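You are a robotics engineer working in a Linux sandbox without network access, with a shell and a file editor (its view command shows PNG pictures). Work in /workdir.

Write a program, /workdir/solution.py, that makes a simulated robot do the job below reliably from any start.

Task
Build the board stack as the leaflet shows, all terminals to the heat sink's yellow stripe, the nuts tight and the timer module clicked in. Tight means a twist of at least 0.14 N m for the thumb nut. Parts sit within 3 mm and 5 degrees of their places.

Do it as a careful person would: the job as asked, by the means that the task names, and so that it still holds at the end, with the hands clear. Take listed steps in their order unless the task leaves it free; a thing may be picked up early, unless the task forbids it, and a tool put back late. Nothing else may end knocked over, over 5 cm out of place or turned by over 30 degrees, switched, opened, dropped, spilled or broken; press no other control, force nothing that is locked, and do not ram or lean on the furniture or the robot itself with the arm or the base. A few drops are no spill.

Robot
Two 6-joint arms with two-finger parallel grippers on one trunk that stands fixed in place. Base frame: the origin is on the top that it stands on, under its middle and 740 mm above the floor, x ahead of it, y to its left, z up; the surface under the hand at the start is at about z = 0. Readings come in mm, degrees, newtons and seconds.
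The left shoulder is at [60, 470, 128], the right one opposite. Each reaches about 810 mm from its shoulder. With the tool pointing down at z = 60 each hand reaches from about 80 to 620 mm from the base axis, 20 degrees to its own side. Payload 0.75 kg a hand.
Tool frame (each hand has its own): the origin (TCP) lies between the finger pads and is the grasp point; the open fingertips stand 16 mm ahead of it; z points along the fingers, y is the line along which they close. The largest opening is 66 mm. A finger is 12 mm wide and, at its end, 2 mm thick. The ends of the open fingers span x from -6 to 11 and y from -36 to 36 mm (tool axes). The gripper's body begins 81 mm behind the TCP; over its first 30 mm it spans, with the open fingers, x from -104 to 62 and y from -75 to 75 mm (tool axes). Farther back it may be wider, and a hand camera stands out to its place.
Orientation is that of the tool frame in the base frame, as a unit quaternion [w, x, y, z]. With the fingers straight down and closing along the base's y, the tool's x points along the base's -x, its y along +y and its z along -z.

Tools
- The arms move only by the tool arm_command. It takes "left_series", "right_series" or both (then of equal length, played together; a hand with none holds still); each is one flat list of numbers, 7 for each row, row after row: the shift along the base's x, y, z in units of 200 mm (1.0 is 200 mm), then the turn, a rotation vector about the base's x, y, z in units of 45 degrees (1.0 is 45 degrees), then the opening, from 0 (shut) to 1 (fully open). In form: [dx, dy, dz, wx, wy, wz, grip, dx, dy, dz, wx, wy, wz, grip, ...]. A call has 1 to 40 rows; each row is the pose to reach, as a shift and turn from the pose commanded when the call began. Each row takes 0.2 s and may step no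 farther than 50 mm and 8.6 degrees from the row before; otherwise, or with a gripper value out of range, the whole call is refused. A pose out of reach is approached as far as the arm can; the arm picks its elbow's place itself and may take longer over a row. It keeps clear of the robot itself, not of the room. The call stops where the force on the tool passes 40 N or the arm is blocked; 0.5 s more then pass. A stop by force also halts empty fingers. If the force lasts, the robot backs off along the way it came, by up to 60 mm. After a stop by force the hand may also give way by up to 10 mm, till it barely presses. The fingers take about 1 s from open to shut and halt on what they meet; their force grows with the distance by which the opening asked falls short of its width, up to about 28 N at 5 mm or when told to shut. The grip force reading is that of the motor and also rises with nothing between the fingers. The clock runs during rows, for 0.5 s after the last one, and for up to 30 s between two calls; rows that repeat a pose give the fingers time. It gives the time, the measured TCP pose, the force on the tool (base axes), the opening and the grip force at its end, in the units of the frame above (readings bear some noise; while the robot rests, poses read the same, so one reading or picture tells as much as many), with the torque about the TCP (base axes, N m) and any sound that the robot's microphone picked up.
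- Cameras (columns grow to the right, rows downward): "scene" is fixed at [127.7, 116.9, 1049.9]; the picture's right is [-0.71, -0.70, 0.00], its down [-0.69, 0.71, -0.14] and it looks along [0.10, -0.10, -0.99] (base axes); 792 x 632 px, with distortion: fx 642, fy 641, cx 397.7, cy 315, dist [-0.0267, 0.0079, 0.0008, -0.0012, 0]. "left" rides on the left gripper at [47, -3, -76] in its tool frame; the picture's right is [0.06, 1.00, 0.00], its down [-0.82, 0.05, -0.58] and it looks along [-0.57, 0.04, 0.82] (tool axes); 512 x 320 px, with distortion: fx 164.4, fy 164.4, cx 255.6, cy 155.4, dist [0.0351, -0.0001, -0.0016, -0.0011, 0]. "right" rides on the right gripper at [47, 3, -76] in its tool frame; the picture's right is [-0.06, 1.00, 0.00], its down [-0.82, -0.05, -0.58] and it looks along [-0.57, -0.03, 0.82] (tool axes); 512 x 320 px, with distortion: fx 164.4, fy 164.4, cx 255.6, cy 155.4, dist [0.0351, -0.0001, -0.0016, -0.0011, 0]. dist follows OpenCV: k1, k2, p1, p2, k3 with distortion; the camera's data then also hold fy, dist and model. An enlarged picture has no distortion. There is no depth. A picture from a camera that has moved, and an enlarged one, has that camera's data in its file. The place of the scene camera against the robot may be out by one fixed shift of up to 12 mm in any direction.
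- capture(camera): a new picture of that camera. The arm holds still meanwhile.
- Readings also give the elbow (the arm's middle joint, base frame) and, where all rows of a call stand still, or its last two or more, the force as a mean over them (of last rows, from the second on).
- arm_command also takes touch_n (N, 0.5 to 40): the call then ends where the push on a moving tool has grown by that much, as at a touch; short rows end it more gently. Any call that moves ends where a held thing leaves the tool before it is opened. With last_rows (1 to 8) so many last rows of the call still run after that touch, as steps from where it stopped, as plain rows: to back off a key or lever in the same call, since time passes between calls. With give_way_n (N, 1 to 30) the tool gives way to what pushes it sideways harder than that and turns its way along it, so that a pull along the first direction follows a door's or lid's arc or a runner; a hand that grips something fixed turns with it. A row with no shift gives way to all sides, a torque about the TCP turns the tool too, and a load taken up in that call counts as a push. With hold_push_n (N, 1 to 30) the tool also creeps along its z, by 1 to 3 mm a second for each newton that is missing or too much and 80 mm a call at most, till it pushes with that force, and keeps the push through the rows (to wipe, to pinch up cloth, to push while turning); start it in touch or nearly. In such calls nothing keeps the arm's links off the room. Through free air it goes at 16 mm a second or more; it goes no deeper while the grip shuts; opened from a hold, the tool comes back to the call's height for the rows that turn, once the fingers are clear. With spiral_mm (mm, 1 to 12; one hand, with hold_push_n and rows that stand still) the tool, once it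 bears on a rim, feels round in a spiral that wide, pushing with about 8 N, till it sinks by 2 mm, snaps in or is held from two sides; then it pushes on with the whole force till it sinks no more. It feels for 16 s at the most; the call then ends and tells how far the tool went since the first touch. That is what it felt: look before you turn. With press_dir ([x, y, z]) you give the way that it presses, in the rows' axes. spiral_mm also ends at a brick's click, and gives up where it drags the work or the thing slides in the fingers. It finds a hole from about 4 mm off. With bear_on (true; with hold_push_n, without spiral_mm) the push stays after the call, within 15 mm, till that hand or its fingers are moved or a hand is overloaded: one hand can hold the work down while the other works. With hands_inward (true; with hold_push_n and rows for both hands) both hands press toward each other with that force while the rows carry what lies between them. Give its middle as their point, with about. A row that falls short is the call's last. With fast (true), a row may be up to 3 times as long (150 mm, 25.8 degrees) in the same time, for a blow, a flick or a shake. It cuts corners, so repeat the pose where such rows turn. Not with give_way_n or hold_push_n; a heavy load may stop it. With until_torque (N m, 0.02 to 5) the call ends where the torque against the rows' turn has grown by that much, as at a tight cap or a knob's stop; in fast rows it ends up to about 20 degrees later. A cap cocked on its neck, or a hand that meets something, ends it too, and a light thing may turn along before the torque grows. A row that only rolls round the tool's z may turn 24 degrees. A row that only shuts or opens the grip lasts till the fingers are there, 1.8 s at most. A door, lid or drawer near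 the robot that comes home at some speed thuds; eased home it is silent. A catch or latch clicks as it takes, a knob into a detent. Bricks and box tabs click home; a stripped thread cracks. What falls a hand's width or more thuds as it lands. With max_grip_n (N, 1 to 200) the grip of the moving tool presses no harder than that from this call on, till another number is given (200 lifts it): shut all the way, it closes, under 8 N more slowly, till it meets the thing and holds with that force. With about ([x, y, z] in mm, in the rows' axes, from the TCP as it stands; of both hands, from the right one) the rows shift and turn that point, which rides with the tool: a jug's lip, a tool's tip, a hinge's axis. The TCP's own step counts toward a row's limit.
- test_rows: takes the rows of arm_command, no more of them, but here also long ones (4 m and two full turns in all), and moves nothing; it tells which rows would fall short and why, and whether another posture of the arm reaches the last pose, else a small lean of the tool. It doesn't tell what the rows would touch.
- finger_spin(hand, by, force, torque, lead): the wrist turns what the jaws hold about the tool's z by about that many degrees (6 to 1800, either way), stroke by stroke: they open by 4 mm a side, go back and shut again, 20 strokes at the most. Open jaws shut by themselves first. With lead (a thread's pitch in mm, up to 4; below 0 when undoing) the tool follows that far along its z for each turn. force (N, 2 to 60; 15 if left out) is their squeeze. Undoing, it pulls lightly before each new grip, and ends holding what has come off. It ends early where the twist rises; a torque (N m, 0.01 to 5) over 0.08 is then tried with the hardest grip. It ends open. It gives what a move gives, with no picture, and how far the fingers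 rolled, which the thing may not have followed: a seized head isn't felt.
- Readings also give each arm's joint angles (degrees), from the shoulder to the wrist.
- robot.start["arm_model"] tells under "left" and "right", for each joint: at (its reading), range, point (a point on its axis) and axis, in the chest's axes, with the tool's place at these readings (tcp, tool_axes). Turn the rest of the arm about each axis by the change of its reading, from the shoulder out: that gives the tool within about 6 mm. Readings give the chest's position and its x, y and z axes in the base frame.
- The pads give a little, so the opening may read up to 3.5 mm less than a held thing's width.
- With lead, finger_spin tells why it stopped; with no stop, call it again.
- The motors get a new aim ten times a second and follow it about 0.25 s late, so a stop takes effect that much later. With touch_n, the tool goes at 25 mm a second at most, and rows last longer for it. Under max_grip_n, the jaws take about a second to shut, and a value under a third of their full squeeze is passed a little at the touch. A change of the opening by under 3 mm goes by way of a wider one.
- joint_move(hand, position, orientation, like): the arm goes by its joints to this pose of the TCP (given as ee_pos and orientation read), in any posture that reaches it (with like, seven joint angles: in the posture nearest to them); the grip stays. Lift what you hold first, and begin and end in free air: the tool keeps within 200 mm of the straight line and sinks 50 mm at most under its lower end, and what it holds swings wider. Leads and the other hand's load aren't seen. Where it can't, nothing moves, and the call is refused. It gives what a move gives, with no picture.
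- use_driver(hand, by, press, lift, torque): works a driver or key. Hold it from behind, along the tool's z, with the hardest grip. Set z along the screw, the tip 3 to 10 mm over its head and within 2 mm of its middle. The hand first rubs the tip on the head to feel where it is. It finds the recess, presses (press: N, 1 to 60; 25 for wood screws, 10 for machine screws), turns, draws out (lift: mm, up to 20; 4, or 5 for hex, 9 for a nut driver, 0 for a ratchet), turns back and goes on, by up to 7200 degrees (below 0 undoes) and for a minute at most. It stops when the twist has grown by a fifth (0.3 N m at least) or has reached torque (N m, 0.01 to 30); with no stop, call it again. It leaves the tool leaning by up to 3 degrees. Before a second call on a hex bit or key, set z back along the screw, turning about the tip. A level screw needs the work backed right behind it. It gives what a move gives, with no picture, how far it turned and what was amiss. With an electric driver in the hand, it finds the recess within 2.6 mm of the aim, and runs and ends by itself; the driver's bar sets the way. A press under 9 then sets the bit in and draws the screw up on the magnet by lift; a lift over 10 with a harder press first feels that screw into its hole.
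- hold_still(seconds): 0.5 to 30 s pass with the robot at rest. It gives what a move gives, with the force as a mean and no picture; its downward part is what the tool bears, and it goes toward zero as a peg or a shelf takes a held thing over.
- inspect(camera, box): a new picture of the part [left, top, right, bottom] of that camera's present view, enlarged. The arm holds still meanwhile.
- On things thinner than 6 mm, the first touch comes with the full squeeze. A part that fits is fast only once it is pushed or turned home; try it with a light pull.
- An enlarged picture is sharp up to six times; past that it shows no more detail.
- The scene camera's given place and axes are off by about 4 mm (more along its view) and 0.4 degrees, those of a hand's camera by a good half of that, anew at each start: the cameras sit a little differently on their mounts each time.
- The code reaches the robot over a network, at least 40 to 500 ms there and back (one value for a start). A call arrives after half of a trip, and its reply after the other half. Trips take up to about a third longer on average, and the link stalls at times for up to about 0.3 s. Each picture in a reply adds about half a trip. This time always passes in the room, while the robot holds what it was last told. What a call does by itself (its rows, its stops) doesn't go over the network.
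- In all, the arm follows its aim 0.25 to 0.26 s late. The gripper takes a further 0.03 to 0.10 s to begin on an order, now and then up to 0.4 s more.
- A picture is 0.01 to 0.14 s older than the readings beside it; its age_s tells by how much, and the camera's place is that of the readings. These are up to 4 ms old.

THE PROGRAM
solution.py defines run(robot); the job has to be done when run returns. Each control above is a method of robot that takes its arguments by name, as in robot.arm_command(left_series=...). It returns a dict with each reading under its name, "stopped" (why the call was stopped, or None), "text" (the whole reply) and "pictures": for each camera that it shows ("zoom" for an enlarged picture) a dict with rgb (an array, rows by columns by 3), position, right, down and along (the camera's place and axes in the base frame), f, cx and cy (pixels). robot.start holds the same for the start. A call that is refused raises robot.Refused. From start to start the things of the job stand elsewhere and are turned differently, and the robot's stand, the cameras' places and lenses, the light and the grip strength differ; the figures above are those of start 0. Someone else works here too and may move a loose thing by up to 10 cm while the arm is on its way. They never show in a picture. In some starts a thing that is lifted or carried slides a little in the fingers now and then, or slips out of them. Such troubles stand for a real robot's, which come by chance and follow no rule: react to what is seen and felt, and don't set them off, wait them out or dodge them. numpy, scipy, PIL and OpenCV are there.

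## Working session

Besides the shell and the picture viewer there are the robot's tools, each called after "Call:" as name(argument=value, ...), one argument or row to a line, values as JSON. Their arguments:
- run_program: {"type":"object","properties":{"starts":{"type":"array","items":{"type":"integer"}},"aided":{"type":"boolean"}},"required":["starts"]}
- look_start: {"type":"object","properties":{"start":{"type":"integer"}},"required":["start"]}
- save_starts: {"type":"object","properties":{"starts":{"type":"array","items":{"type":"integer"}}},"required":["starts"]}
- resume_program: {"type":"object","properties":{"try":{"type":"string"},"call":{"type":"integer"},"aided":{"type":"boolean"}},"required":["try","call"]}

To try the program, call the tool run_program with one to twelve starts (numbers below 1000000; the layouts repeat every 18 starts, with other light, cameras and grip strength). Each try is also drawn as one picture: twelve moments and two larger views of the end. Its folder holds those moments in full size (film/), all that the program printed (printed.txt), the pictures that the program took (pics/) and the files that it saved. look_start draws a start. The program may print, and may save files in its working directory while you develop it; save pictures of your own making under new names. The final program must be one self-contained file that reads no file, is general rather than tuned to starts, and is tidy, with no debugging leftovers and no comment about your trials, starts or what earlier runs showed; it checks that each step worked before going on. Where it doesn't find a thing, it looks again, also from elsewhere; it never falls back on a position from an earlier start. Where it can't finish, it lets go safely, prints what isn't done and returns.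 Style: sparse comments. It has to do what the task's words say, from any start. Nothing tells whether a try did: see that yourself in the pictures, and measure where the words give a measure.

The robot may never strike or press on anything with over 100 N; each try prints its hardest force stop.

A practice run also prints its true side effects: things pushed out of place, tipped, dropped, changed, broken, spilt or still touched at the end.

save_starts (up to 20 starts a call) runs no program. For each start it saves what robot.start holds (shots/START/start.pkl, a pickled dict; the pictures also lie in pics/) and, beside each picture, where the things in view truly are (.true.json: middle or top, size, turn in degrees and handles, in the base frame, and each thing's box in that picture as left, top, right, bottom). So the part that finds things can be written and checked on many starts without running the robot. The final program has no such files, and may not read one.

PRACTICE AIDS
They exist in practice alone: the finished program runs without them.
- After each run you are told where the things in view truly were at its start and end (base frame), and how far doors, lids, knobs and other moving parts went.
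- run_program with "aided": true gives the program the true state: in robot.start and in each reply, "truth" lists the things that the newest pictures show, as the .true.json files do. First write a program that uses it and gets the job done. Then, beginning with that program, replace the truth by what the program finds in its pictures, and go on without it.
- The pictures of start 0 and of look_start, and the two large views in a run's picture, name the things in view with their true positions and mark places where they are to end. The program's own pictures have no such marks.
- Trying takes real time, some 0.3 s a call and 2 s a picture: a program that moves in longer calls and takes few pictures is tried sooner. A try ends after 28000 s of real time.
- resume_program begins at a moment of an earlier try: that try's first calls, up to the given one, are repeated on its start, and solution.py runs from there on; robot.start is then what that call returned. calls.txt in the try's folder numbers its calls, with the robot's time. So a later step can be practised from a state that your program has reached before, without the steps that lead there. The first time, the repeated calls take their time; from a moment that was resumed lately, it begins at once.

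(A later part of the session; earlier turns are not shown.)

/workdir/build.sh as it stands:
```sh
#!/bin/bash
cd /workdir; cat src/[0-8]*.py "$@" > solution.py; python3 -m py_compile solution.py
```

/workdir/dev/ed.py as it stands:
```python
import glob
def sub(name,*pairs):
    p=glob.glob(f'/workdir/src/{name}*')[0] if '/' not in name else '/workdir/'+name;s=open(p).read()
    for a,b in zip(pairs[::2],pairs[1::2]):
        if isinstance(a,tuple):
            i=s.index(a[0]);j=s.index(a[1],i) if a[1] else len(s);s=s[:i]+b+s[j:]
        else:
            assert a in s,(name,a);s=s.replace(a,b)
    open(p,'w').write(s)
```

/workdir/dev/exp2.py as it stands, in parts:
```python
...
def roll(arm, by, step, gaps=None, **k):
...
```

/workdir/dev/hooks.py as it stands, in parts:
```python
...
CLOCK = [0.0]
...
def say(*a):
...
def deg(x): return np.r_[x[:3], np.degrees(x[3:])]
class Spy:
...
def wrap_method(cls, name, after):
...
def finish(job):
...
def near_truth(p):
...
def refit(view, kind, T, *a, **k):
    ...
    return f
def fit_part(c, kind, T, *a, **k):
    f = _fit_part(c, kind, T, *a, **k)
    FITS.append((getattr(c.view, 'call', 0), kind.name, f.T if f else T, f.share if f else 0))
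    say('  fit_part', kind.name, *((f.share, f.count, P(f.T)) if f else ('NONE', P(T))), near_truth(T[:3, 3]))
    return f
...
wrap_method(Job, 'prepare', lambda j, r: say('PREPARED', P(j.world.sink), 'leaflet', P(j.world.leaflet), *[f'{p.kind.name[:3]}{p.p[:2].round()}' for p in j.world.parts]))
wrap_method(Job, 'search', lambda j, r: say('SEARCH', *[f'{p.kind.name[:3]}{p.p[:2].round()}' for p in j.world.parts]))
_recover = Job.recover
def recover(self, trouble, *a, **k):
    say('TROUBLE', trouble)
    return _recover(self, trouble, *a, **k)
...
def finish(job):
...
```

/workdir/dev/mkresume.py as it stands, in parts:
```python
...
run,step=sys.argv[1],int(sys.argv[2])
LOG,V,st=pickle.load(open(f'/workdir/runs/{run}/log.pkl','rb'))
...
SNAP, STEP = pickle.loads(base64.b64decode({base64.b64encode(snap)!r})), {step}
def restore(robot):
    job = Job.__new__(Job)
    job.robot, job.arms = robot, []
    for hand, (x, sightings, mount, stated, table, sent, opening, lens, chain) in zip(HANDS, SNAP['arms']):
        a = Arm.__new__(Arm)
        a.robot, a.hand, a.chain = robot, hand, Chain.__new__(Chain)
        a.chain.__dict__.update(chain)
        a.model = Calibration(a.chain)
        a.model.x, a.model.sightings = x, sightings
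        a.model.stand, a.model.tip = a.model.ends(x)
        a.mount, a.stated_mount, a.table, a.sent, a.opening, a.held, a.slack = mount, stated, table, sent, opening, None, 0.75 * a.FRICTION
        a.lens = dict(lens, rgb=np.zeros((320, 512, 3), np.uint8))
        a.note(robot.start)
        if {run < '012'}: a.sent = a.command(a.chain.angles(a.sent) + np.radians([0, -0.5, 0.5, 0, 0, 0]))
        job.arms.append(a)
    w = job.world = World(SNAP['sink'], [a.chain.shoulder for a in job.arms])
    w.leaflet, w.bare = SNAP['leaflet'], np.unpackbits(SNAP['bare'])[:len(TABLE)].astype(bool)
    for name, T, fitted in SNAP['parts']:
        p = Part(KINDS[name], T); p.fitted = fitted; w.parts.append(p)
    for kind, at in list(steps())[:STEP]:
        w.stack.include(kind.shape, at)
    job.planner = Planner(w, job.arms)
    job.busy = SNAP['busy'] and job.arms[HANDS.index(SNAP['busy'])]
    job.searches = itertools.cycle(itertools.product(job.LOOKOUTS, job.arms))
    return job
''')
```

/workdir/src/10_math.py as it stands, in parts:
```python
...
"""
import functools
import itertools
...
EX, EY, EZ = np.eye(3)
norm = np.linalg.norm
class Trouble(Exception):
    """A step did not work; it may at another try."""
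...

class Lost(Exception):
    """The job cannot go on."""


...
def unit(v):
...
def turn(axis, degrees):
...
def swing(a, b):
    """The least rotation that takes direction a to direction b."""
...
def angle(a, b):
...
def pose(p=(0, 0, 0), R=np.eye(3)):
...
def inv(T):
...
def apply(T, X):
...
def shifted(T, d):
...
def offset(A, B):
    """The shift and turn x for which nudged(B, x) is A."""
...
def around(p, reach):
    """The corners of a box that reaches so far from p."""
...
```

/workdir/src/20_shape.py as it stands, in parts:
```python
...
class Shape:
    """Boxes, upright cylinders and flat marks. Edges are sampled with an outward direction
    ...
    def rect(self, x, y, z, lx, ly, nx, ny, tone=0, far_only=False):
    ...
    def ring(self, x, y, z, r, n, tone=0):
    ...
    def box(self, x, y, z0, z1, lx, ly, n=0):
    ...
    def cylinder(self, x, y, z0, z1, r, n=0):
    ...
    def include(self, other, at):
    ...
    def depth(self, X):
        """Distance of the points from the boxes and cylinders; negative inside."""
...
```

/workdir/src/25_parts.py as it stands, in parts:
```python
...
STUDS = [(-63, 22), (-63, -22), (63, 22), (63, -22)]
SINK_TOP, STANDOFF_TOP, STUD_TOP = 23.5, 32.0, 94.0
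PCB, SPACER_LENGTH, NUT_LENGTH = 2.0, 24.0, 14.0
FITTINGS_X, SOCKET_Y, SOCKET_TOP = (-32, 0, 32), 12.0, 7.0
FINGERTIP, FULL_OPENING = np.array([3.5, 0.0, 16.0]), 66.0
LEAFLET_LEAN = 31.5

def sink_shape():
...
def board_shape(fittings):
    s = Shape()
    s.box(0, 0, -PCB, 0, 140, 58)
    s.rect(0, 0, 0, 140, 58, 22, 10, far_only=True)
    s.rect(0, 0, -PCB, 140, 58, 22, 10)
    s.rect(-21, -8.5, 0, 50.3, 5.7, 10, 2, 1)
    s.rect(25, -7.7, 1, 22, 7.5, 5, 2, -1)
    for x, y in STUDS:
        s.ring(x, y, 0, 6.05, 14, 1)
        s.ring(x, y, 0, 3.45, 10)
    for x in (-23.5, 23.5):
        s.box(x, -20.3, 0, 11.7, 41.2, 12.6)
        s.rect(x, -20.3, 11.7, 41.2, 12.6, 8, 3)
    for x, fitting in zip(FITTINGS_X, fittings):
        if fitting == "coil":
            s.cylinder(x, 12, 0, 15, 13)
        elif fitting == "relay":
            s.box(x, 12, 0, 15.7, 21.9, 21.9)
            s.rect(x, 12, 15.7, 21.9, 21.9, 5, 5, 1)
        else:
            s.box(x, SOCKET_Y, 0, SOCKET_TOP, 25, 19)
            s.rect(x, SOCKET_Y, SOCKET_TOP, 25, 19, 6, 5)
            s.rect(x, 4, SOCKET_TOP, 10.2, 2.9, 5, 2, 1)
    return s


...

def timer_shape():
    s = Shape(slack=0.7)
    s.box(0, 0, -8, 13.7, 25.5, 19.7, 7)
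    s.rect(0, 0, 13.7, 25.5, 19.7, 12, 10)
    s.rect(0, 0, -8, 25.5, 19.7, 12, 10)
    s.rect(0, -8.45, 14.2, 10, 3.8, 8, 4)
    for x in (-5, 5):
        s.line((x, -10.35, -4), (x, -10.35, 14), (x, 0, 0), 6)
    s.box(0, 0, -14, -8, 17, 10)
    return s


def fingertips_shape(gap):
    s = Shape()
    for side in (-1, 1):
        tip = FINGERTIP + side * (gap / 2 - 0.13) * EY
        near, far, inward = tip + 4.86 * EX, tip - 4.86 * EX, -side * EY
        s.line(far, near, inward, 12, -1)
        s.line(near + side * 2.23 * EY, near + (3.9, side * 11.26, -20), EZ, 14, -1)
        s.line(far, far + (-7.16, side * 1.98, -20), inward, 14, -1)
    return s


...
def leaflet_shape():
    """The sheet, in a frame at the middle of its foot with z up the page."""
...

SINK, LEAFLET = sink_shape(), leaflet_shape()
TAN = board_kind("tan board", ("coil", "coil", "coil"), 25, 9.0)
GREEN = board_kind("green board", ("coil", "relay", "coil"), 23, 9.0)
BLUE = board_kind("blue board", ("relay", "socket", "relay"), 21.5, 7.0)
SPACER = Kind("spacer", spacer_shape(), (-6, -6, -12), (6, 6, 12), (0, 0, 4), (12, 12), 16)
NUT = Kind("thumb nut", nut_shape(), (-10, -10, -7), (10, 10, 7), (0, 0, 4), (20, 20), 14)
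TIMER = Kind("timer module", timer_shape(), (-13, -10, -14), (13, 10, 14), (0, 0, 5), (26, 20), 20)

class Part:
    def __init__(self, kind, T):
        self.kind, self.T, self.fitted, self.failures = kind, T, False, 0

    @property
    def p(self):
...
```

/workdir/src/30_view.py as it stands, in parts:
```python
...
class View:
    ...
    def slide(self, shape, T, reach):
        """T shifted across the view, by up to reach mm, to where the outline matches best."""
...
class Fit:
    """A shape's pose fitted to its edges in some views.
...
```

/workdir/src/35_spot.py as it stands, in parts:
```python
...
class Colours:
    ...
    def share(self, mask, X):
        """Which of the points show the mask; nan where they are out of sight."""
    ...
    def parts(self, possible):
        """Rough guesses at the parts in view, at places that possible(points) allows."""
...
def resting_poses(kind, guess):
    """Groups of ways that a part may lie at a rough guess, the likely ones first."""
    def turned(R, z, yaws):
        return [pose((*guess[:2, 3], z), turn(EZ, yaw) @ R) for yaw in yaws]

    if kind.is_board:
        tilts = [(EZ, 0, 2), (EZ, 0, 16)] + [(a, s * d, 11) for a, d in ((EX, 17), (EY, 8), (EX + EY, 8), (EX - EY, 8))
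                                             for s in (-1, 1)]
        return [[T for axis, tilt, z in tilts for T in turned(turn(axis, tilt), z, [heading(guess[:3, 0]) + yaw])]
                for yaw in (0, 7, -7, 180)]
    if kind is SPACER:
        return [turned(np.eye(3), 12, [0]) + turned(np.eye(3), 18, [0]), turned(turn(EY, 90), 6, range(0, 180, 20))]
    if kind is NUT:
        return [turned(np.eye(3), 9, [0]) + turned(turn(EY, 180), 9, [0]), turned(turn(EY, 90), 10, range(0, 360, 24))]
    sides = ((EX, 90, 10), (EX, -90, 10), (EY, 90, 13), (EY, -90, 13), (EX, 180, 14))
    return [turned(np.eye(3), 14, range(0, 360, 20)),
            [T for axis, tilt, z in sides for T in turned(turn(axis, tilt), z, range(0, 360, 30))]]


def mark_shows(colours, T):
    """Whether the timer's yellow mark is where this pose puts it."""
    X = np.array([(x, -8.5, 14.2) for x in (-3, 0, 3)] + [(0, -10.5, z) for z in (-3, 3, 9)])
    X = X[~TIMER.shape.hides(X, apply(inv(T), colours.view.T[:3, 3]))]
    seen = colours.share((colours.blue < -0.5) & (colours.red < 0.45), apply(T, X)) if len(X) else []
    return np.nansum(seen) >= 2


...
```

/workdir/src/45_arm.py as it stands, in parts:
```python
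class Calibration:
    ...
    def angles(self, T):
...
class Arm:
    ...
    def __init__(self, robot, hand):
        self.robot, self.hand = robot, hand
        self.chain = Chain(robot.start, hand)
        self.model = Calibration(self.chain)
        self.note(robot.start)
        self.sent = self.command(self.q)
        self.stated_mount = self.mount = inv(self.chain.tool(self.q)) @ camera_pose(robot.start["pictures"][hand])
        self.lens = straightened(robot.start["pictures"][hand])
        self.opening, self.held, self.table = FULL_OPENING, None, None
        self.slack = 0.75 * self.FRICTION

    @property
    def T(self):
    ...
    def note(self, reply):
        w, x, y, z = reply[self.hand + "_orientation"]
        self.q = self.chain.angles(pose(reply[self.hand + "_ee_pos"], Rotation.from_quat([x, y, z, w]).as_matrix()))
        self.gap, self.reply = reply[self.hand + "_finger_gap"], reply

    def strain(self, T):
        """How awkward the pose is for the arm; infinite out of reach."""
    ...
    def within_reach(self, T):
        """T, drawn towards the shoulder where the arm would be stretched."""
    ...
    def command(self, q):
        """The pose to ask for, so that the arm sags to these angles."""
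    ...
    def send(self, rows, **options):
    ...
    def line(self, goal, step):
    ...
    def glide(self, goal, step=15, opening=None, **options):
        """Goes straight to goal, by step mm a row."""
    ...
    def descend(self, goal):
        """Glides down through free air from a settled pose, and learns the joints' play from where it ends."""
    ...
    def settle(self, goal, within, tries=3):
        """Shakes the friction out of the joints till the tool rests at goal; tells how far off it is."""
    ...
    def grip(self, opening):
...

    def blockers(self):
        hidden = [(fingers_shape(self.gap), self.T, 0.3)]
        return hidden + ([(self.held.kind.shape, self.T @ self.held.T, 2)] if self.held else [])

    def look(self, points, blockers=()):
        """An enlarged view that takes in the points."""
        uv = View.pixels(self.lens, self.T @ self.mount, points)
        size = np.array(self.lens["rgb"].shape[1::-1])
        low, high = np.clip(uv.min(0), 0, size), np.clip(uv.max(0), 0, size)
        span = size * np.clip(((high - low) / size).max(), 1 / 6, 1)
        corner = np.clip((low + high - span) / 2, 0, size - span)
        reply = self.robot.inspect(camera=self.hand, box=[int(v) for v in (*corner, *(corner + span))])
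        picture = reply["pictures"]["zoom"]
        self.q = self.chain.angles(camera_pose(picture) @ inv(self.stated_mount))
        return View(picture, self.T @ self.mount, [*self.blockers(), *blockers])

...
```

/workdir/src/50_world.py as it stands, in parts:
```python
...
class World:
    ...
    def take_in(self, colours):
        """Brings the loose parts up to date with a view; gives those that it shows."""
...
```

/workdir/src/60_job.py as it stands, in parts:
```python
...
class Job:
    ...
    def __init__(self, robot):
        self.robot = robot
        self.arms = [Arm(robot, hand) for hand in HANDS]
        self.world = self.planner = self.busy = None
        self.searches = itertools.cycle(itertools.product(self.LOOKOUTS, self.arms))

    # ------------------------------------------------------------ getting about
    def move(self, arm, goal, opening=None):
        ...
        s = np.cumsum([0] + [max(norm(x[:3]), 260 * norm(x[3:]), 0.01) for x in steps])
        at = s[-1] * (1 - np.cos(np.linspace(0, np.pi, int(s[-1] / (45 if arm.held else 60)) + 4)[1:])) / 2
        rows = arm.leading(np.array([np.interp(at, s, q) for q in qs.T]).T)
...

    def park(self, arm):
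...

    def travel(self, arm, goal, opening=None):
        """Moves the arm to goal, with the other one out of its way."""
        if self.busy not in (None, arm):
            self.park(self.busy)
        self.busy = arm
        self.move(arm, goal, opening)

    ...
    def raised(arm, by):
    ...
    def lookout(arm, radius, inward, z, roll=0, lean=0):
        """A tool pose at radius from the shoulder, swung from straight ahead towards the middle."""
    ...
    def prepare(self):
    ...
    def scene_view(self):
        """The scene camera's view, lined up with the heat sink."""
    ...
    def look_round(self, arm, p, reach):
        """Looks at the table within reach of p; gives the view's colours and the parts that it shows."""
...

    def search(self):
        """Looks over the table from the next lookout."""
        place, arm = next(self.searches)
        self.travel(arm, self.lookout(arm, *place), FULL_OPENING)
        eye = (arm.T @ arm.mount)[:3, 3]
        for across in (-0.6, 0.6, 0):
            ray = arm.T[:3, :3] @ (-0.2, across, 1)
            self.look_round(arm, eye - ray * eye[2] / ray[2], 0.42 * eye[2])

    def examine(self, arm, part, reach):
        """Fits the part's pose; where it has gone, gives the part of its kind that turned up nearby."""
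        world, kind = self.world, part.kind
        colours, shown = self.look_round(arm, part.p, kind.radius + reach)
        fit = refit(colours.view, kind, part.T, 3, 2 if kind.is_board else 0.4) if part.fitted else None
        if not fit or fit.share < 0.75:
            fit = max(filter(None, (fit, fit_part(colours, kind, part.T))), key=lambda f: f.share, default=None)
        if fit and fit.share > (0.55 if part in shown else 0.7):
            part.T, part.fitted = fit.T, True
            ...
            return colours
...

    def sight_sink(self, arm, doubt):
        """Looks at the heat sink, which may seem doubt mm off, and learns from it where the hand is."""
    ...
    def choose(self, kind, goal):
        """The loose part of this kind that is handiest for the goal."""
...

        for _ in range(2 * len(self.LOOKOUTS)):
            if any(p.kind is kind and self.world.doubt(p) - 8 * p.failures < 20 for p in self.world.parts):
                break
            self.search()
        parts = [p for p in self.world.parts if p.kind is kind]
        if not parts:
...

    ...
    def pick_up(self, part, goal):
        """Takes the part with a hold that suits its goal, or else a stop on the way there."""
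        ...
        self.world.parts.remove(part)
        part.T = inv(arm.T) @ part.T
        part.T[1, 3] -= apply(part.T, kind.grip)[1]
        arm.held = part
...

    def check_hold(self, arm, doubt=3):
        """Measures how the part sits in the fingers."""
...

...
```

View /workdir/tmp/a.png

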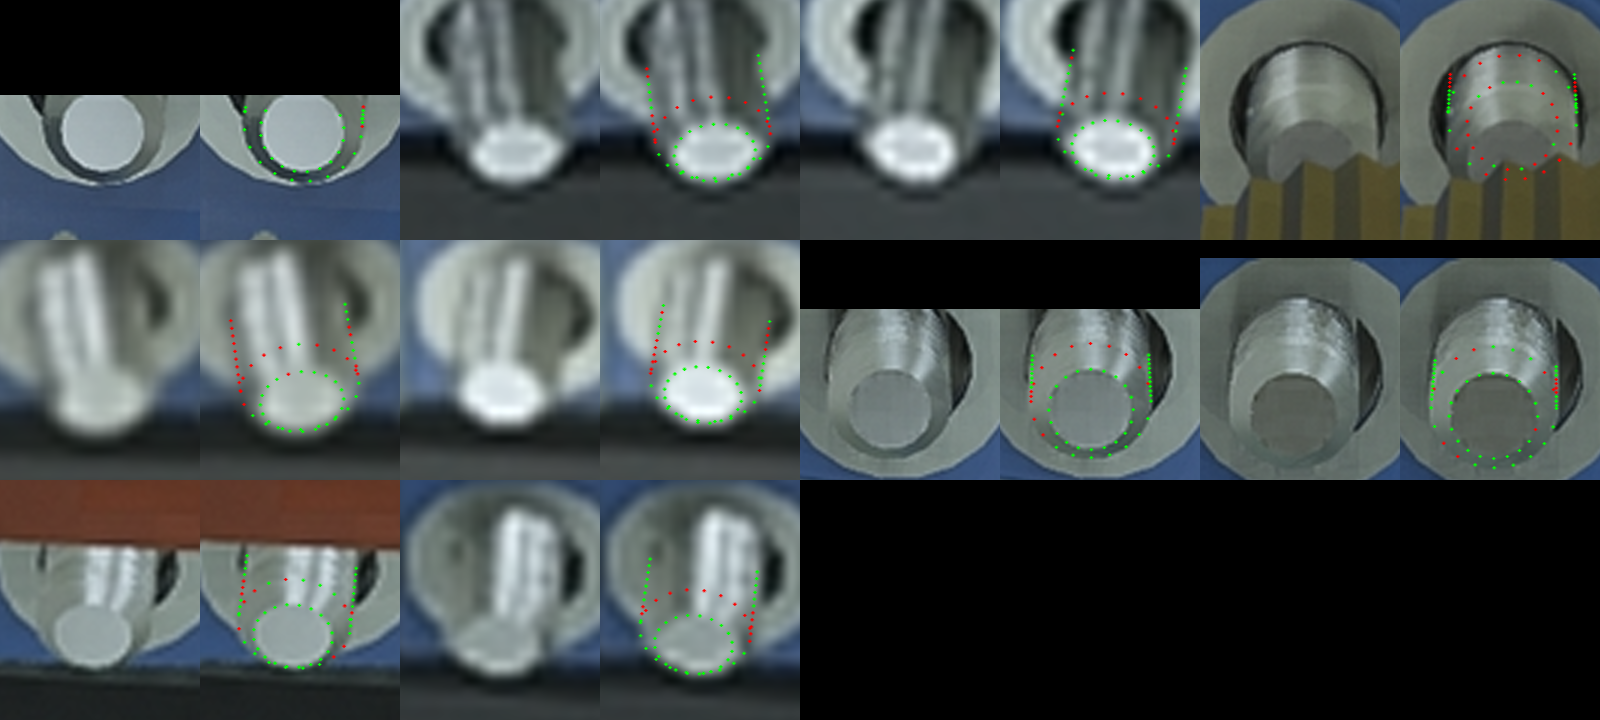

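```bash
cd /workdir; python3 - <<'E'
import sys; sys.path.insert(0,'dev')
from ed import sub
sub('10','''class Lost(Exception):''','''class Slip(Trouble):
    """A part has left the fingers."""


class Lost(Exception):''')
sub('25',"PCB, SPACER_LENGTH, NUT_LENGTH = 2.0, 24.0, 14.0","PCB, SPACER_LENGTH, PITCH, TIGHT = 2.2, 24.0, 1.0, 0.14",
"    s.rect(0, 0, -PCB, 140, 58, 22, 10)","    s.rect(0, 0, -PCB, 140, 58, 22, 10)",
("def timer_shape","def fingertips_shape"),'''def timer_shape():
    s = Shape(slack=0.7)
    s.box(0, 0, -7.7, 13.7, 25.8, 20.8, 7)
    s.rect(0, 0, 13.7, 25.8, 20.8, 12, 10)
    s.rect(0, 0, -7.7, 25.8, 20.8, 12, 10)
    s.rect(0, -8.95, 14.2, 10.2, 3.7, 8, 4)
    for x in (-5.1, 5.1):
        s.line((x, -10.8, -4), (x, -10.8, 14), (x, 0, 0), 6)
    s.box(0, 0, -14, -8, 17, 10)
    return s


def stud_tip_shape():
    s = Shape()
    s.cylinder(0, 0, -6.5, -1, 2.95, 8)
    s.ring(0, 0, -1, 2.95, 12)
    s.ring(0, 0, 0, 2.05, 30)
    return s


''',"SINK, LEAFLET = sink_shape(), leaflet_shape()","SINK, STUD_TIP, LEAFLET = sink_shape(), stud_tip_shape(), leaflet_shape()",
"(-13, -10, -14), (13, 10, 14), (0, 0, 5), (26, 20), 20)","(-13, -10.5, -14), (13, 10.5, 14), (0, 0, 5), (26, 21), 20)",
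"        self.kind, self.T, self.fitted, self.failures = kind, T, False, 0\n","        self.kind, self.T, self.home, self.fitted, self.failures = kind, T, T, False, 0\n")
sub('35',("    X = np.array([(x, -8.5, 14.2)","def fit_part"),'''    X = np.array([(x, -9, 14.2) for x in (-3, 0, 3)] + [(x, -11, z) for x in (-2, 2) for z in (-2, 4, 10)])
    eye = apply(inv(T), colours.view.T[:3, 3])
    X = X[(unit(eye - X) * ([EZ] * 3 + [-EY] * 6)).sum(1) > 0.25]
    seen = colours.share((colours.blue < -0.5) & (colours.red < 0.45), apply(T, X)) if len(X) else np.zeros(0)
    if np.isfinite(seen).any():
        return np.nanmean(seen) > 0.6
    return np.nansum(colours.share(colours.yellow, apply(T, TIMER.hull * 0.8))) < 2


''',"((EX, 90, 10), (EX, -90, 10),","((EX, 90, 10.5), (EX, -90, 10.5),")
sub('45',"        self.note(robot.start)\n","        self.sounds = []\n        self.note(robot.start)\n",
"""reply[self.hand + "_finger_gap"], reply
""","""reply[self.hand + "_finger_gap"], reply
        self.sounds.append(reply.get("heard"))
""",
"""            self.sent = self.command(self.q)
        return self.reply["stopped"]
""","""            self.sent = self.command(self.q)
        if self.held and (self.gap < min(self.held.kind.widths) - 6 or "left the tool" in str(self.reply["stopped"])):
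            part, self.held = self.held, None
            raise Slip(f"the {part.kind.name} slipped out of the fingers")
        return self.reply["stopped"]
""",
"    def blockers(self):",'''    def roll(self, plan, **options):
        """Rolls the tool about its own axis, by rows of angle and opening."""
        return self.send([np.r_[0, 0, 0, self.sent[:3, 2] * np.radians(a), opening] for a, opening in plan], **options)

    def spin(self, by):
        return self.roll([(a, self.opening) for a in np.linspace(0, by, int(abs(by) / 23) + 2)[1:]])

    def blockers(self):''',
"""        self.q = self.chain.angles(camera_pose""","""        self.sounds.append(reply.get("heard"))
        self.q = self.chain.angles(camera_pose""")
sub('60',"(45 if arm.held else 60)","(32 if arm.held else 60)",
"        self.searches = itertools.cycle(itertools.product(self.LOOKOUTS, self.arms))\n","",
("    def search(self):","    def examine"),'''    def search(self):
        """Looks over the table, from above and then from each lookout; pauses after each look."""
        self.clear_away()
        self.world.take_in(self.scene_view())
        yield
        for arm, place in itertools.product(self.arms, self.LOOKOUTS):
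            try:
                self.travel(arm, self.lookout(arm, *place), FULL_OPENING)
            except Trouble:
                continue
            eye = (arm.T @ arm.mount)[:3, 3]
            for across in (-0.6, 0.6, 0):
                ray = arm.T[:3, :3] @ (-0.2, across, 1)
                self.look_round(arm, eye - ray * eye[2] / ray[2], 0.42 * eye[2])
            yield

''',
"""    def travel(self, arm, goal, opening=None):""","""    def clear_away(self):
        if self.busy:
            self.park(self.busy)
        self.busy = None

    def travel(self, arm, goal, opening=None):""",
"""        if self.busy not in (None, arm):
            self.park(self.busy)
""","""        if self.busy is not arm:
            self.clear_away()
""",
"""        self.park(self.busy)
        self.busy = None
        seen =""","""        self.clear_away()
        seen =""",
"""            fit = max(filter(None, (fit, fit_part(colours, kind, part.T))), key=lambda f: f.share, default=None)
""","""            other = fit_part(colours, kind, part.T)
            fit = other if not fit or other and other.share > fit.share + 0.08 else fit
""",
"""        for _ in range(2 * len(self.LOOKOUTS)):
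            if any(p.kind is kind and self.world.doubt(p) - 8 * p.failures < 20 for p in self.world.parts):
                break
            self.search()
""","""        for _ in itertools.chain([None], self.search()):
            if any(p.kind is kind and self.world.doubt(p) - 8 * p.failures < 20 for p in self.world.parts):
                break
""",
"        part.T = inv(arm.T) @ part.T\n        part.T[1","        part.home, part.T = part.T, inv(arm.T) @ part.T\n        part.T[1",
("    def check_hold",None),'''    def check_hold(self, arm):
        """Measures how the part sits in the fingers."""
        part, kind = arm.held, arm.held.kind
        view = arm.look(apply(arm.T @ part.T, kind.hull * (1 + 7 / kind.radius)))
        view.blockers = [view.blockers[0], (SINK, self.world.sink, 0.5)]
        pivot, fits = pose(apply(part.T, kind.grip)), []
        for doubt, swings in ((3, (0, -4, 4)), (8, (0, -10, 10, -20, 20, -32, 32))):
            fits += [refit(view, kind, arm.T @ pivot @ pose(R=turn(EY, a)) @ inv(pivot) @ part.T, doubt) for a in swings]
            fit = max(fits, key=lambda f: f.count * f.share * (1.05 if f is fits[0] else 1))
            if fit.share > 0.75:
                break
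        if fit.share < 0.55:
            raise Trouble(f"the {kind.name} does not sit right in the fingers")
        part.T = inv(arm.T) @ fit.T

    def let_go(self, arm, room, height):
        arm.held = None
        arm.grip(min(arm.gap + room, FULL_OPENING))
        arm.glide(shifted(arm.T, (height - arm.T[2, 3]) * EZ), 20)

    def set_down(self, arm, rest):
        """Lays the held part down in the given pose, to take it anew."""
        part = arm.held
        self.travel(arm, arm.within_reach(shifted(rest, 30 * EZ) @ inv(part.T)))
        with contextlib.suppress(Trouble):
            self.check_hold(arm)
        arm.settle(shifted(rest, 12 * EZ) @ inv(part.T), 3)
        arm.glide(shifted(rest, -EZ) @ inv(part.T), 4)
        part.T = arm.T @ part.T
        self.let_go(arm, 14, arm.T[2, 3] + 35)
        self.world.parts.append(part)

    @staticmethod
    def on_table(kind, T):
        """The pose in which a part rests on the table that is nearest to T."""
        R = T[:3, :3]
        if kind.is_round and abs(R[2, 2]) < 0.7:
            R = swing(R[:, 2], unit(R[:, 2] * (1, 1, 0))) @ R
        else:
            up = R[:, np.abs(R[2]).argmax()]
            R = swing(up * np.sign(up[2]), EZ) @ R
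        return pose((*T[:2, 3], -(kind.hull @ R[2]).min()), R)

    # ------------------------------------------------------------ building

    def pinpoint(self, arm, kind, goal):
        """The goal, corrected by a close look at the socket or at a stud."""
        if kind is TIMER:
            board = goal @ inv(TIMER_SEAT)
            fit = refit(arm.look(apply(board, BLUE.hull * 1.05), [(SINK, self.world.sink, 0)]), BLUE, board, 2)
            return fit.T @ TIMER_SEAT if fit.share > 0.6 else goal
        tips = apply(self.world.sink, [(x, y, STUD_TOP) for x, y in STUDS]) if kind.is_board else [(*goal[:2, 3], STUD_TOP)]
        view = arm.look(np.vstack([around(tip, 9) for tip in tips]))
        fits = [Fit([view], STUD_TIP, pose(tip), (2, 2, 0.1, 0.1, 0.1, 0.1), 0.5, view.slide(STUD_TIP, pose(tip), 3))
                for tip in tips]
        shifts = [fit.T[:3, 3] - tip for fit, tip in zip(fits, tips) if fit.share > 0.68 and fit.count > 30]
        return shifted(goal, np.median(shifts, 0)) if shifts else goal

    def approaches(self, arm, tool, goal, entry):
        """Try after try, brings the held part to rest just over its way in, entry mm over its goal,
        and gives the tool's pose with the part at the goal."""
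        part, kind = arm.held, arm.held.kind
        over = arm.within_reach(shifted(tool, (entry + (42 if kind is NUT else 32)) * EZ))
        self.travel(arm, over)
        for attempt, aside in enumerate((0, 0, EX, -EX, EY, -EY)):
            self.check_hold(arm)
            place = self.pinpoint(arm, kind, goal) if attempt or kind in (NUT, TIMER) else goal
            if kind.is_round:
                R = tool[:3, :3] @ part.T[:3, :3]
                place = pose(place[:3, 3], swing(R[:, 2] * np.sign(R[2, 2]), EZ) @ R)
            end = shifted(place, aside) @ inv(part.T)
            arm.settle(shifted(end, (entry + 7) * EZ), 0.7 if kind in (NUT, TIMER) else 0.9)
            yield end
            arm.glide(over)
        raise Trouble(f"the {kind.name} would not go on")

    def stack_up(self, arm, tool, goal):
        part = arm.held
        entry = STUD_TOP + part.kind.foot - goal[2, 3]
        for end in self.approaches(arm, tool, goal, entry):
            arm.glide(shifted(end, (entry - 8) * EZ), 4)
            if arm.T[2, 3] < end[2, 3] + entry - 4:
                arm.glide(shifted(end, EZ), 10)
                if part.kind.is_board:
                    return
                self.check_hold(arm)
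                if norm(offset(arm.T @ part.T, goal)[:3] * (1, 1, 0.2)) < 3.5:
                    return

    def start_nut(self, arm, tool, goal):
        """Sets the nut on its stud and turns it, bearing on it, till the thread draws it down."""
        part, q = arm.held, arm.model.angles(tool)
        q[5] = arm.chain.limits[5, 0] + np.radians(30)
        entry = STUD_TOP + NUT.foot - goal[2, 3]
        for end in self.approaches(arm, arm.model.tool(q), goal, entry):
            if abs(part.p[0]) > 3 or angle(part.T[:3, 2], -EZ) > 6:
                raise Trouble("the thumb nut sits askew in the fingers")
            arm.glide(shifted(end, (entry - 3.5) * EZ), 4)
            before = arm.T[2, 3]
            arm.spin(300)
            if before + end[2, 3] + entry - 2 * arm.T[2, 3] > 2.2:
                self.check_hold(arm)
                if norm(offset(arm.T @ part.T, goal)[:2]) < 4:
                    return
            arm.spin(-320)

    def tighten(self, goal):
        """Runs a started nut down with light strokes that keep off the board's fittings, then twists it tight."""
        sink = self.world.sink
        arm = min(self.arms, key=lambda a: norm(a.chain.shoulder - goal[:3, 3]))
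        outward = sink[:3, 0] * np.sign(apply(inv(sink), goal[:3, 3])[0])
        R = np.c_[outward, np.cross(-EZ, outward), -EZ] @ turn(EZ, 48)
        loose, light = NUT.widths[0] + 6, NUT.widths[0] - 2.5
        stroke = [(a, loose) for a in range(0, -97, -24)] + [(a, light) for a in range(-96, 1, 24)]
        self.travel(arm, pose(goal[:3, 3] + 44 * EZ, R), loose + 8)
        nut = self.confirm(arm, NUT, goal, (6, 3, 0))
        work = pose((*nut[:2, 3], goal[2, 3] + 17.5), R)
        arm.settle(shifted(work, 20 * EZ), 4)
        arm.descend(work)
        turns, twist = (nut[2, 3] - goal[2, 3]) / PITCH, 0
        for done in range(int(turns) + 5):
            if norm(offset(arm.T, work)[:3] * (1, 1, 0.7)) > (2 if done else 1):
                arm.grip(loose + 4)
                arm.settle(work, 0.9)
            if arm.roll(4 * stroke, fast=True) or arm.gap < light:
                raise Trouble("the fingers lost the thumb nut")
            if done + 1.5 > turns:
                twist = self.twist(arm, loose)
                if twist > TIGHT:
                    break
        self.let_go(arm, 12, goal[2, 3] + 44)
        self.confirm(arm, NUT, goal)
        if twist <= TIGHT:
            raise Trouble("the thumb nut is not tight")

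    @staticmethod
    def twist(arm, loose):
        """Turns the nut with the firmest grip; gives the twist that it took, less the wrist's friction."""
        arm.roll([(a, loose) for a in (0, -22, -44, -66)], fast=True)
        arm.grip(0)
        readings = []
        for _ in range(6):
            arm.spin(6)
            readings.append(arm.reply[arm.hand + "_ft_torque"][2])
        arm.roll([(a, loose) for a in (0, 0, 0, 15, 30)], fast=True)
        return np.mean(sorted(readings)[3:]) - 0.05

    def plug_in(self, arm, tool, goal):
        for end in self.approaches(arm, tool, goal, 6):
            arm.sounds.clear()
            arm.glide(shifted(end, EZ), 3)
            arm.roll([(0, 0)] * 5, hold_push_n=20, spiral_mm=3)
            self.clicked = "snap" in str(arm.sounds) or "click" in str(arm.sounds)
            if self.clicked:
                return
            self.check_hold(arm)
            if norm(offset(arm.T @ arm.held.T, goal)[:3]) < 4.8:
                return

    def press_home(self, goal):
        """Presses on the timer with shut fingers, unless it has clicked already."""
        if self.clicked:
            return
        arm = self.busy
        tool = pose(apply(goal, TIMER.top * EZ), swing(arm.T[:3, 2], -EZ) @ arm.T[:3, :3]) @ pose(-FINGERTIP)
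        self.travel(arm, shifted(tool, 25 * EZ), 8)
        arm.settle(shifted(tool, 15 * EZ), 1.5)
        arm.sounds.clear()
        arm.glide(tool, 4)
        arm.roll([(0, 8)] * 15, hold_push_n=28)
        self.clicked = "snap" in str(arm.sounds) or "click" in str(arm.sounds)
        arm.glide(shifted(tool, 25 * EZ))
        arm.grip(40)
        if self.confirm(arm, TIMER, goal)[2, 3] > goal[2, 3] + 1 and not self.clicked:
            raise Trouble("the timer module has not clicked in")

    def confirm(self, arm, kind, goal, rises=(0,)):
        """The pose of the part at its goal, or risen from it by so much."""
        world = self.world
        view = arm.look(apply(goal, kind.hull * (1 + 12 / kind.radius)), [(SINK, world.sink, 0), (world.stack, world.sink, -0.5)])
        fit = max((refit(view, kind, shifted(goal, rise * EZ), 2) for rise in rises), key=lambda f: f.share)
        x, y, z = fit.T[:3, 3] - goal[:3, 3]
        if fit.share < (0.6 if kind.is_round else 0.5) or np.hypot(x, y) > 4 or not -3 < z < max(rises) + 2.5:
            raise Trouble(f"the {kind.name} is not in its place")
        return fit.T

    def in_place(self, move, kind, goal):
        """Looks whether the part sits at its goal, from where the hand is and then from higher up."""
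        for height in (0, 50, 70):
            with contextlib.suppress(Trouble):
                if height:
                    self.travel(move.arm, move.arm.within_reach(shifted(move.put, (STUD_TOP + height - move.put[2, 3]) * EZ)),
                                FULL_OPENING)
                self.confirm(move.arm, kind, goal, {NUT: (6,), TIMER: (0, 3)}.get(kind, (0,)))
                return True
        return False

    def fetch(self, kind, goal):
        """Gets a loose part of this kind to the goal."""
        part, move = self.choose(kind, goal), None
        try:
            for _ in range(4):
                move = self.pick_up(part, goal)
                if not move.stopover:
                    break
                self.set_down(move.arm, self.on_table(kind, move.put @ part.T))
            else:
                raise Trouble(f"the {kind.name} cannot be brought to its place")
            {NUT: self.start_nut, TIMER: self.plug_in}.get(kind, self.stack_up)(move.arm, move.put, goal)
            self.let_go(move.arm, 12, max(STUD_TOP, move.arm.T[2, 3]) + 34)
        except Slip:
            self.let_go(self.busy, FULL_OPENING, max(self.busy.T[2, 3], STUD_TOP + 34))
            if not move or norm((move.arm.T - move.put)[:2, 3]) > 10:
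                raise
        except Trouble:
            part.failures += 1
            raise
        if not self.in_place(move, kind, goal):
            raise Slip(f"the {kind.name} is not in its place")

    def recover(self, trouble):
        """Frees the hand and lifts it; after a slip, looks where the part has gone."""
        arm = self.busy
        if arm is None or isinstance(trouble, Mistake):
            return
        over_stack = SINK.depth(apply(inv(self.world.sink), [arm.T[:3, 3] * (1, 1, 0)]))[0] <= 0
        height = max(arm.T[2, 3] + 10, STUD_TOP + 45 if over_stack else 70)
        if arm.held:
            arm.glide(shifted(arm.T, (height - arm.T[2, 3]) * EZ))
            self.set_down(arm, arm.held.home)
        elif isinstance(trouble, Slip):
            below = arm.T[:3, 3] * (1, 1, 0)
            self.move(arm, self.raised(arm, 200 - arm.T[2, 3]), FULL_OPENING)
            arm.note(self.robot.hold_still(seconds=2))
            self.look_round(arm, below, 170)
        else:
            self.let_go(arm, 12, height)

    def persist(self, step, *arguments):
        """Does the step, and again after a trouble, a few times."""
        troubles, last = 0, None
        while True:
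            try:
                if last:
                    self.recover(last)
                return step(*arguments)
            except Trouble as trouble:
                troubles, last = troubles + (0.25 if isinstance(trouble, Mistake) else 1), trouble
                if troubles > 5:
                    raise

    def install(self, kind, at):
        goal = self.world.sink @ pose(at)
        self.persist(self.fetch, kind, goal)
        self.world.stack.include(kind.shape, at)
        if kind in (NUT, TIMER):
            self.persist(self.tighten if kind is NUT else self.press_home, goal)
        else:
            self.sight_sink(self.busy, 4)

    def withdraw(self, finished):
        """Lays down what is held and takes the hands away."""
        for _ in range(3):
            with contextlib.suppress(Trouble, self.robot.Refused):
                if not finished:
                    self.recover(None)
                return self.clear_away()


def steps():
    """The leaflet's steps: each part's kind and its place on the heat sink."""
    z = STANDOFF_TOP
    for board, small in ((TAN, SPACER), (GREEN, SPACER), (BLUE, NUT)):
        z += PCB
        yield board, (0, 0, z)
        for x, y in STUDS:
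            yield small, (x, y, z + small.foot)
        z += SPACER_LENGTH * (small is SPACER)
    yield TIMER, (0, SOCKET_Y, z + TIMER_SEAT[2, 3])


def run(robot):
    job, todo = Job(robot), list(steps())
    try:
        job.prepare()
        while todo:
            job.install(*todo[0])
            del todo[0]
    except (Trouble, Lost, robot.Refused) as reason:
        print(f"Stopped, as {reason}. Not done: {', '.join(kind.name for kind, _ in todo)}.")
    job.withdraw(not todo)
''',"        self.world = self.planner = self.busy = None\n","        self.world = self.planner = self.busy = None\n        self.clicked = False\n")
sub('25',"LEAFLET_LEAN = 31.5","TIMER_SEAT = pose((0, SOCKET_Y, SOCKET_TOP + 8))\nLEAFLET_LEAN = 31.5")
sub('10',"import functools","import contextlib\nimport functools")
sub('dev/hooks.py',"wrap_method(Job, 'search', lambda j, r: say('SEARCH', *[f'{p.kind.name[:3]}{p.p[:2].round()}' for p in j.world.parts]))",
"""wrap_method(World, 'take_in', lambda w, r, c: say('  saw', *[f'{p.kind.name[:3]}{p.p[:2].round()}' for p in r]))
wrap_method(Job, 'scene_view', lambda j, r: say('SCENE'))
wrap_method(Job, 'pinpoint', lambda j, r, arm, kind, goal: say('  pinpoint', deg(offset(r, goal))))
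wrap_method(Job, 'check_hold', lambda j, r, arm: say('  held', arm.held.p, 'tilt', angle(arm.held.T[:3, 2], -EZ)))
wrap_method(Job, 'confirm', lambda j, r, arm, kind, goal, *a: say('  confirmed', deg(offset(r, goal))))
wrap_method(Arm, 'roll', lambda a, r, plan, **k: len(plan) > 5 and say('  roll', a.T[:3, 3], 'Tz', a.reply[a.hand + '_ft_torque'][2], 'gap', a.gap, near_truth(a.T[:3, 3] - 10 * EZ)))
_twist = Job.twist
def twist(arm, *a):
    n = len(LOG); r = _twist(arm, *a)
    say('  twist', float(r), [x[2][arm.hand + '_ft_torque'][2] for x in LOG[n:]], LOG[-2][2][arm.hand + '_gripper_force'], LOG[-2][2][arm.hand + '_finger_gap'])
    return r
Job.twist = staticmethod(twist)""",
"    say('TROUBLE', trouble)","    say('TROUBLE', repr(trouble))")
sub('dev/mkresume.py',"    job.searches = itertools.cycle(itertools.product(job.LOOKOUTS, job.arms))\n","    job.clicked = False\n")
E
cat > dev/exp1.py <<'E'
def run(robot):
    import traceback
    resumed = 'restore' in globals()
    job = restore(Spy(robot)) if resumed else Job(Spy(robot))
    todo = list(steps())[STEP if resumed else 0:][:globals().get('COUNT', 16)]
    try:
        try:
            if not resumed: job.prepare()
            while todo:
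                job.install(*todo[0])
                del todo[0]
                if CLOCK[0] > 1800: raise Lost('dev time limit')
        except (Trouble, Lost) as e:
            say('FAILED', repr(e)); print('FAILED', repr(e), len(todo))
        job.withdraw(not todo)
    except Exception as e:
        say(traceback.format_exc()[-1200:])
        print(repr(e))
    finally:
        finish(job)
E
python3 dev/mkresume.py 011_start1 11; echo "COUNT = 2" >> tmp/snap.py; ./build.sh dev/hooks.py tmp/snap.py dev/exp1.py
```

```text
resume at call 292
```

Call:
resume_program(
  try="011_start1",
  call=292,
  aided=true,
)

```text
start 1: the program crashed; ended at 431 s after 0 calls; force stops 0; side effects: none; picture: runs/016_start1/film.png
truly, at the start (base frame, mm): stacking board middle [345.0, 257.0, 21.0], turned -178.0 degrees; stacking board middle [76.0, 220.0, 17.0], turned -79.0 degrees; stacking board middle [205.0, 266.0, 23.0], turned -74.0 degrees; spacer middle [385.0, 94.0, 12.0], turned 170.0 degrees; spacer middle [375.0, -271.0, 12.0], turned -124.0 degrees; spacer middle [300.0, -172.0, 18.0], turned -144.0 degrees; spacer middle [84.0, -272.0, 12.0], turned 125.0 degrees; spacer middle [386.0, -20.0, 12.0], turned -61.0 degrees; spacer middle [348.0, -115.0, 12.0], turned 159.0 degrees; spacer middle [80.0, -20.0, 12.0], turned -71.0 degrees; spacer middle [420.0, -209.0, 12.0], turned -56.0 degrees; thumb nut middle [115.0, -223.0, 7.0], turned 24.0 degrees; thumb nut middle [340.0, -41.0, 7.0], turned -38.0 degrees; thumb nut middle [399.0, -152.0, 7.0], turned 44.0 degrees; thumb nut middle [384.0, -90.0, 7.0], turned 118.0 degrees; timer module middle [141.0, 34.0, 14.0], turned -162.0 degrees
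truly, at the end (base frame, mm): stacking board middle [259.0, 41.0, 41.0], turned -90.0 degrees; stacking board middle [258.0, 41.0, 68.0], turned -90.0 degrees; stacking board middle [258.0, 42.0, 94.0], turned -90.0 degrees; spacer middle [236.0, 104.0, 46.0], turned 156.0 degrees; spacer middle [281.0, -23.0, 73.0], turned -97.0 degrees; spacer middle [236.0, 103.0, 73.0], turned -127.0 degrees; spacer middle [237.0, -23.0, 73.0], turned 115.0 degrees; spacer middle [281.0, 104.0, 73.0], turned -61.0 degrees; spacer middle [281.0, -23.0, 46.0], turned 174.0 degrees; spacer middle [237.0, -23.0, 46.0], turned -25.0 degrees; thumb nut middle [115.0, -223.0, 7.0], turned 24.0 degrees; thumb nut middle [340.0, -41.0, 7.0], turned -38.0 degrees; thumb nut middle [399.0, -152.0, 7.0], turned 44.0 degrees; thumb nut middle [384.0, -90.0, 7.0], turned 118.0 degrees; timer module middle [141.0, 34.0, 14.0], turned -162.0 degrees; heat sink middle [259.0, 41.0, 49.0], turned -90.0 degrees
Traceback (most recent call last):
  File "solution.py", line 1878, in run
    job = restore(Spy(robot)) if resumed else Job(Spy(robot))
          ~~~~~~~^^^^^^^^^^^^
  File "solution.py", line 1861, in restore
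    a.note(robot.start)
    ~~~~~~^^^^^^^^^^^^^
  File "solution.py", line 886, in note
    self.sounds.append(reply.get("heard"))
    ^^^^^^^^^^^
AttributeError: 'Arm' object has no attribute 'sounds'
```

```bash
cd /workdir; grep -v -e ' move ' -e ' saw' runs/016_start1/say.txt | cut -c1-170
```

```text
grep: runs/016_start1/say.txt: No such file or directory
```

```bash
cd /workdir; sed -i 's/^        a.note(robot.start)/        a.sounds = []; a.note(robot.start)/' dev/mkresume.py; python3 dev/mkresume.py 011_start1 11; echo "COUNT = 2" >> tmp/snap.py; ./build.sh dev/hooks.py tmp/snap.py dev/exp1.py
```

```text
resume at call 292
```

Call:
resume_program(
  try="011_start1",
  call=292,
  aided=true,
)

```text
start 1: the program ran to its end; ended at 937 s after 222 calls; force stops 0; side effects: none; picture: runs/017_start1/film.png
truly, at the start (base frame, mm): stacking board middle [345.0, 257.0, 21.0], turned -178.0 degrees; stacking board middle [76.0, 220.0, 17.0], turned -79.0 degrees; stacking board middle [205.0, 266.0, 23.0], turned -74.0 degrees; spacer middle [385.0, 94.0, 12.0], turned 170.0 degrees; spacer middle [375.0, -271.0, 12.0], turned -124.0 degrees; spacer middle [300.0, -172.0, 18.0], turned -144.0 degrees; spacer middle [84.0, -272.0, 12.0], turned 125.0 degrees; spacer middle [386.0, -20.0, 12.0], turned -61.0 degrees; spacer middle [348.0, -115.0, 12.0], turned 159.0 degrees; spacer middle [80.0, -20.0, 12.0], turned -71.0 degrees; spacer middle [420.0, -209.0, 12.0], turned -56.0 degrees; thumb nut middle [115.0, -223.0, 7.0], turned 24.0 degrees; thumb nut middle [340.0, -41.0, 7.0], turned -38.0 degrees; thumb nut middle [399.0, -152.0, 7.0], turned 44.0 degrees; thumb nut middle [384.0, -90.0, 7.0], turned 118.0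 degrees; timer module middle [141.0, 34.0, 14.0], turned -162.0 degrees
truly, at the end (base frame, mm): stacking board middle [259.0, 41.0, 41.0], turned -90.0 degrees; stacking board middle [258.0, 41.0, 68.0], turned -91.0 degrees; stacking board middle [258.0, 40.0, 94.0], turned -90.0 degrees; spacer middle [237.0, 104.0, 46.0], turned 153.0 degrees; spacer middle [280.0, -23.0, 73.0], turned -98.0 degrees; spacer middle [236.0, 103.0, 73.0], turned -126.0 degrees; spacer middle [236.0, -22.0, 73.0], turned 113.0 degrees; spacer middle [280.0, 103.0, 73.0], turned -60.0 degrees; spacer middle [280.0, -23.0, 46.0], turned 173.0 degrees; spacer middle [236.0, -22.0, 46.0], turned -26.0 degrees; thumb nut middle [117.0, -223.0, 7.0], turned 26.0 degrees; thumb nut middle [281.0, 103.0, 94.0], turned 95.0 degrees; thumb nut middle [107.0, -20.0, 7.0], turned 13.0 degrees; thumb nut middle [237.0, 104.0, 94.0], turned -83.0 degrees; timer module middle [141.0, 34.0, 14.0], turned -162.0 degrees; peg plate middle [261.0, -210.0, 7.0], turned -90.0 degrees
```

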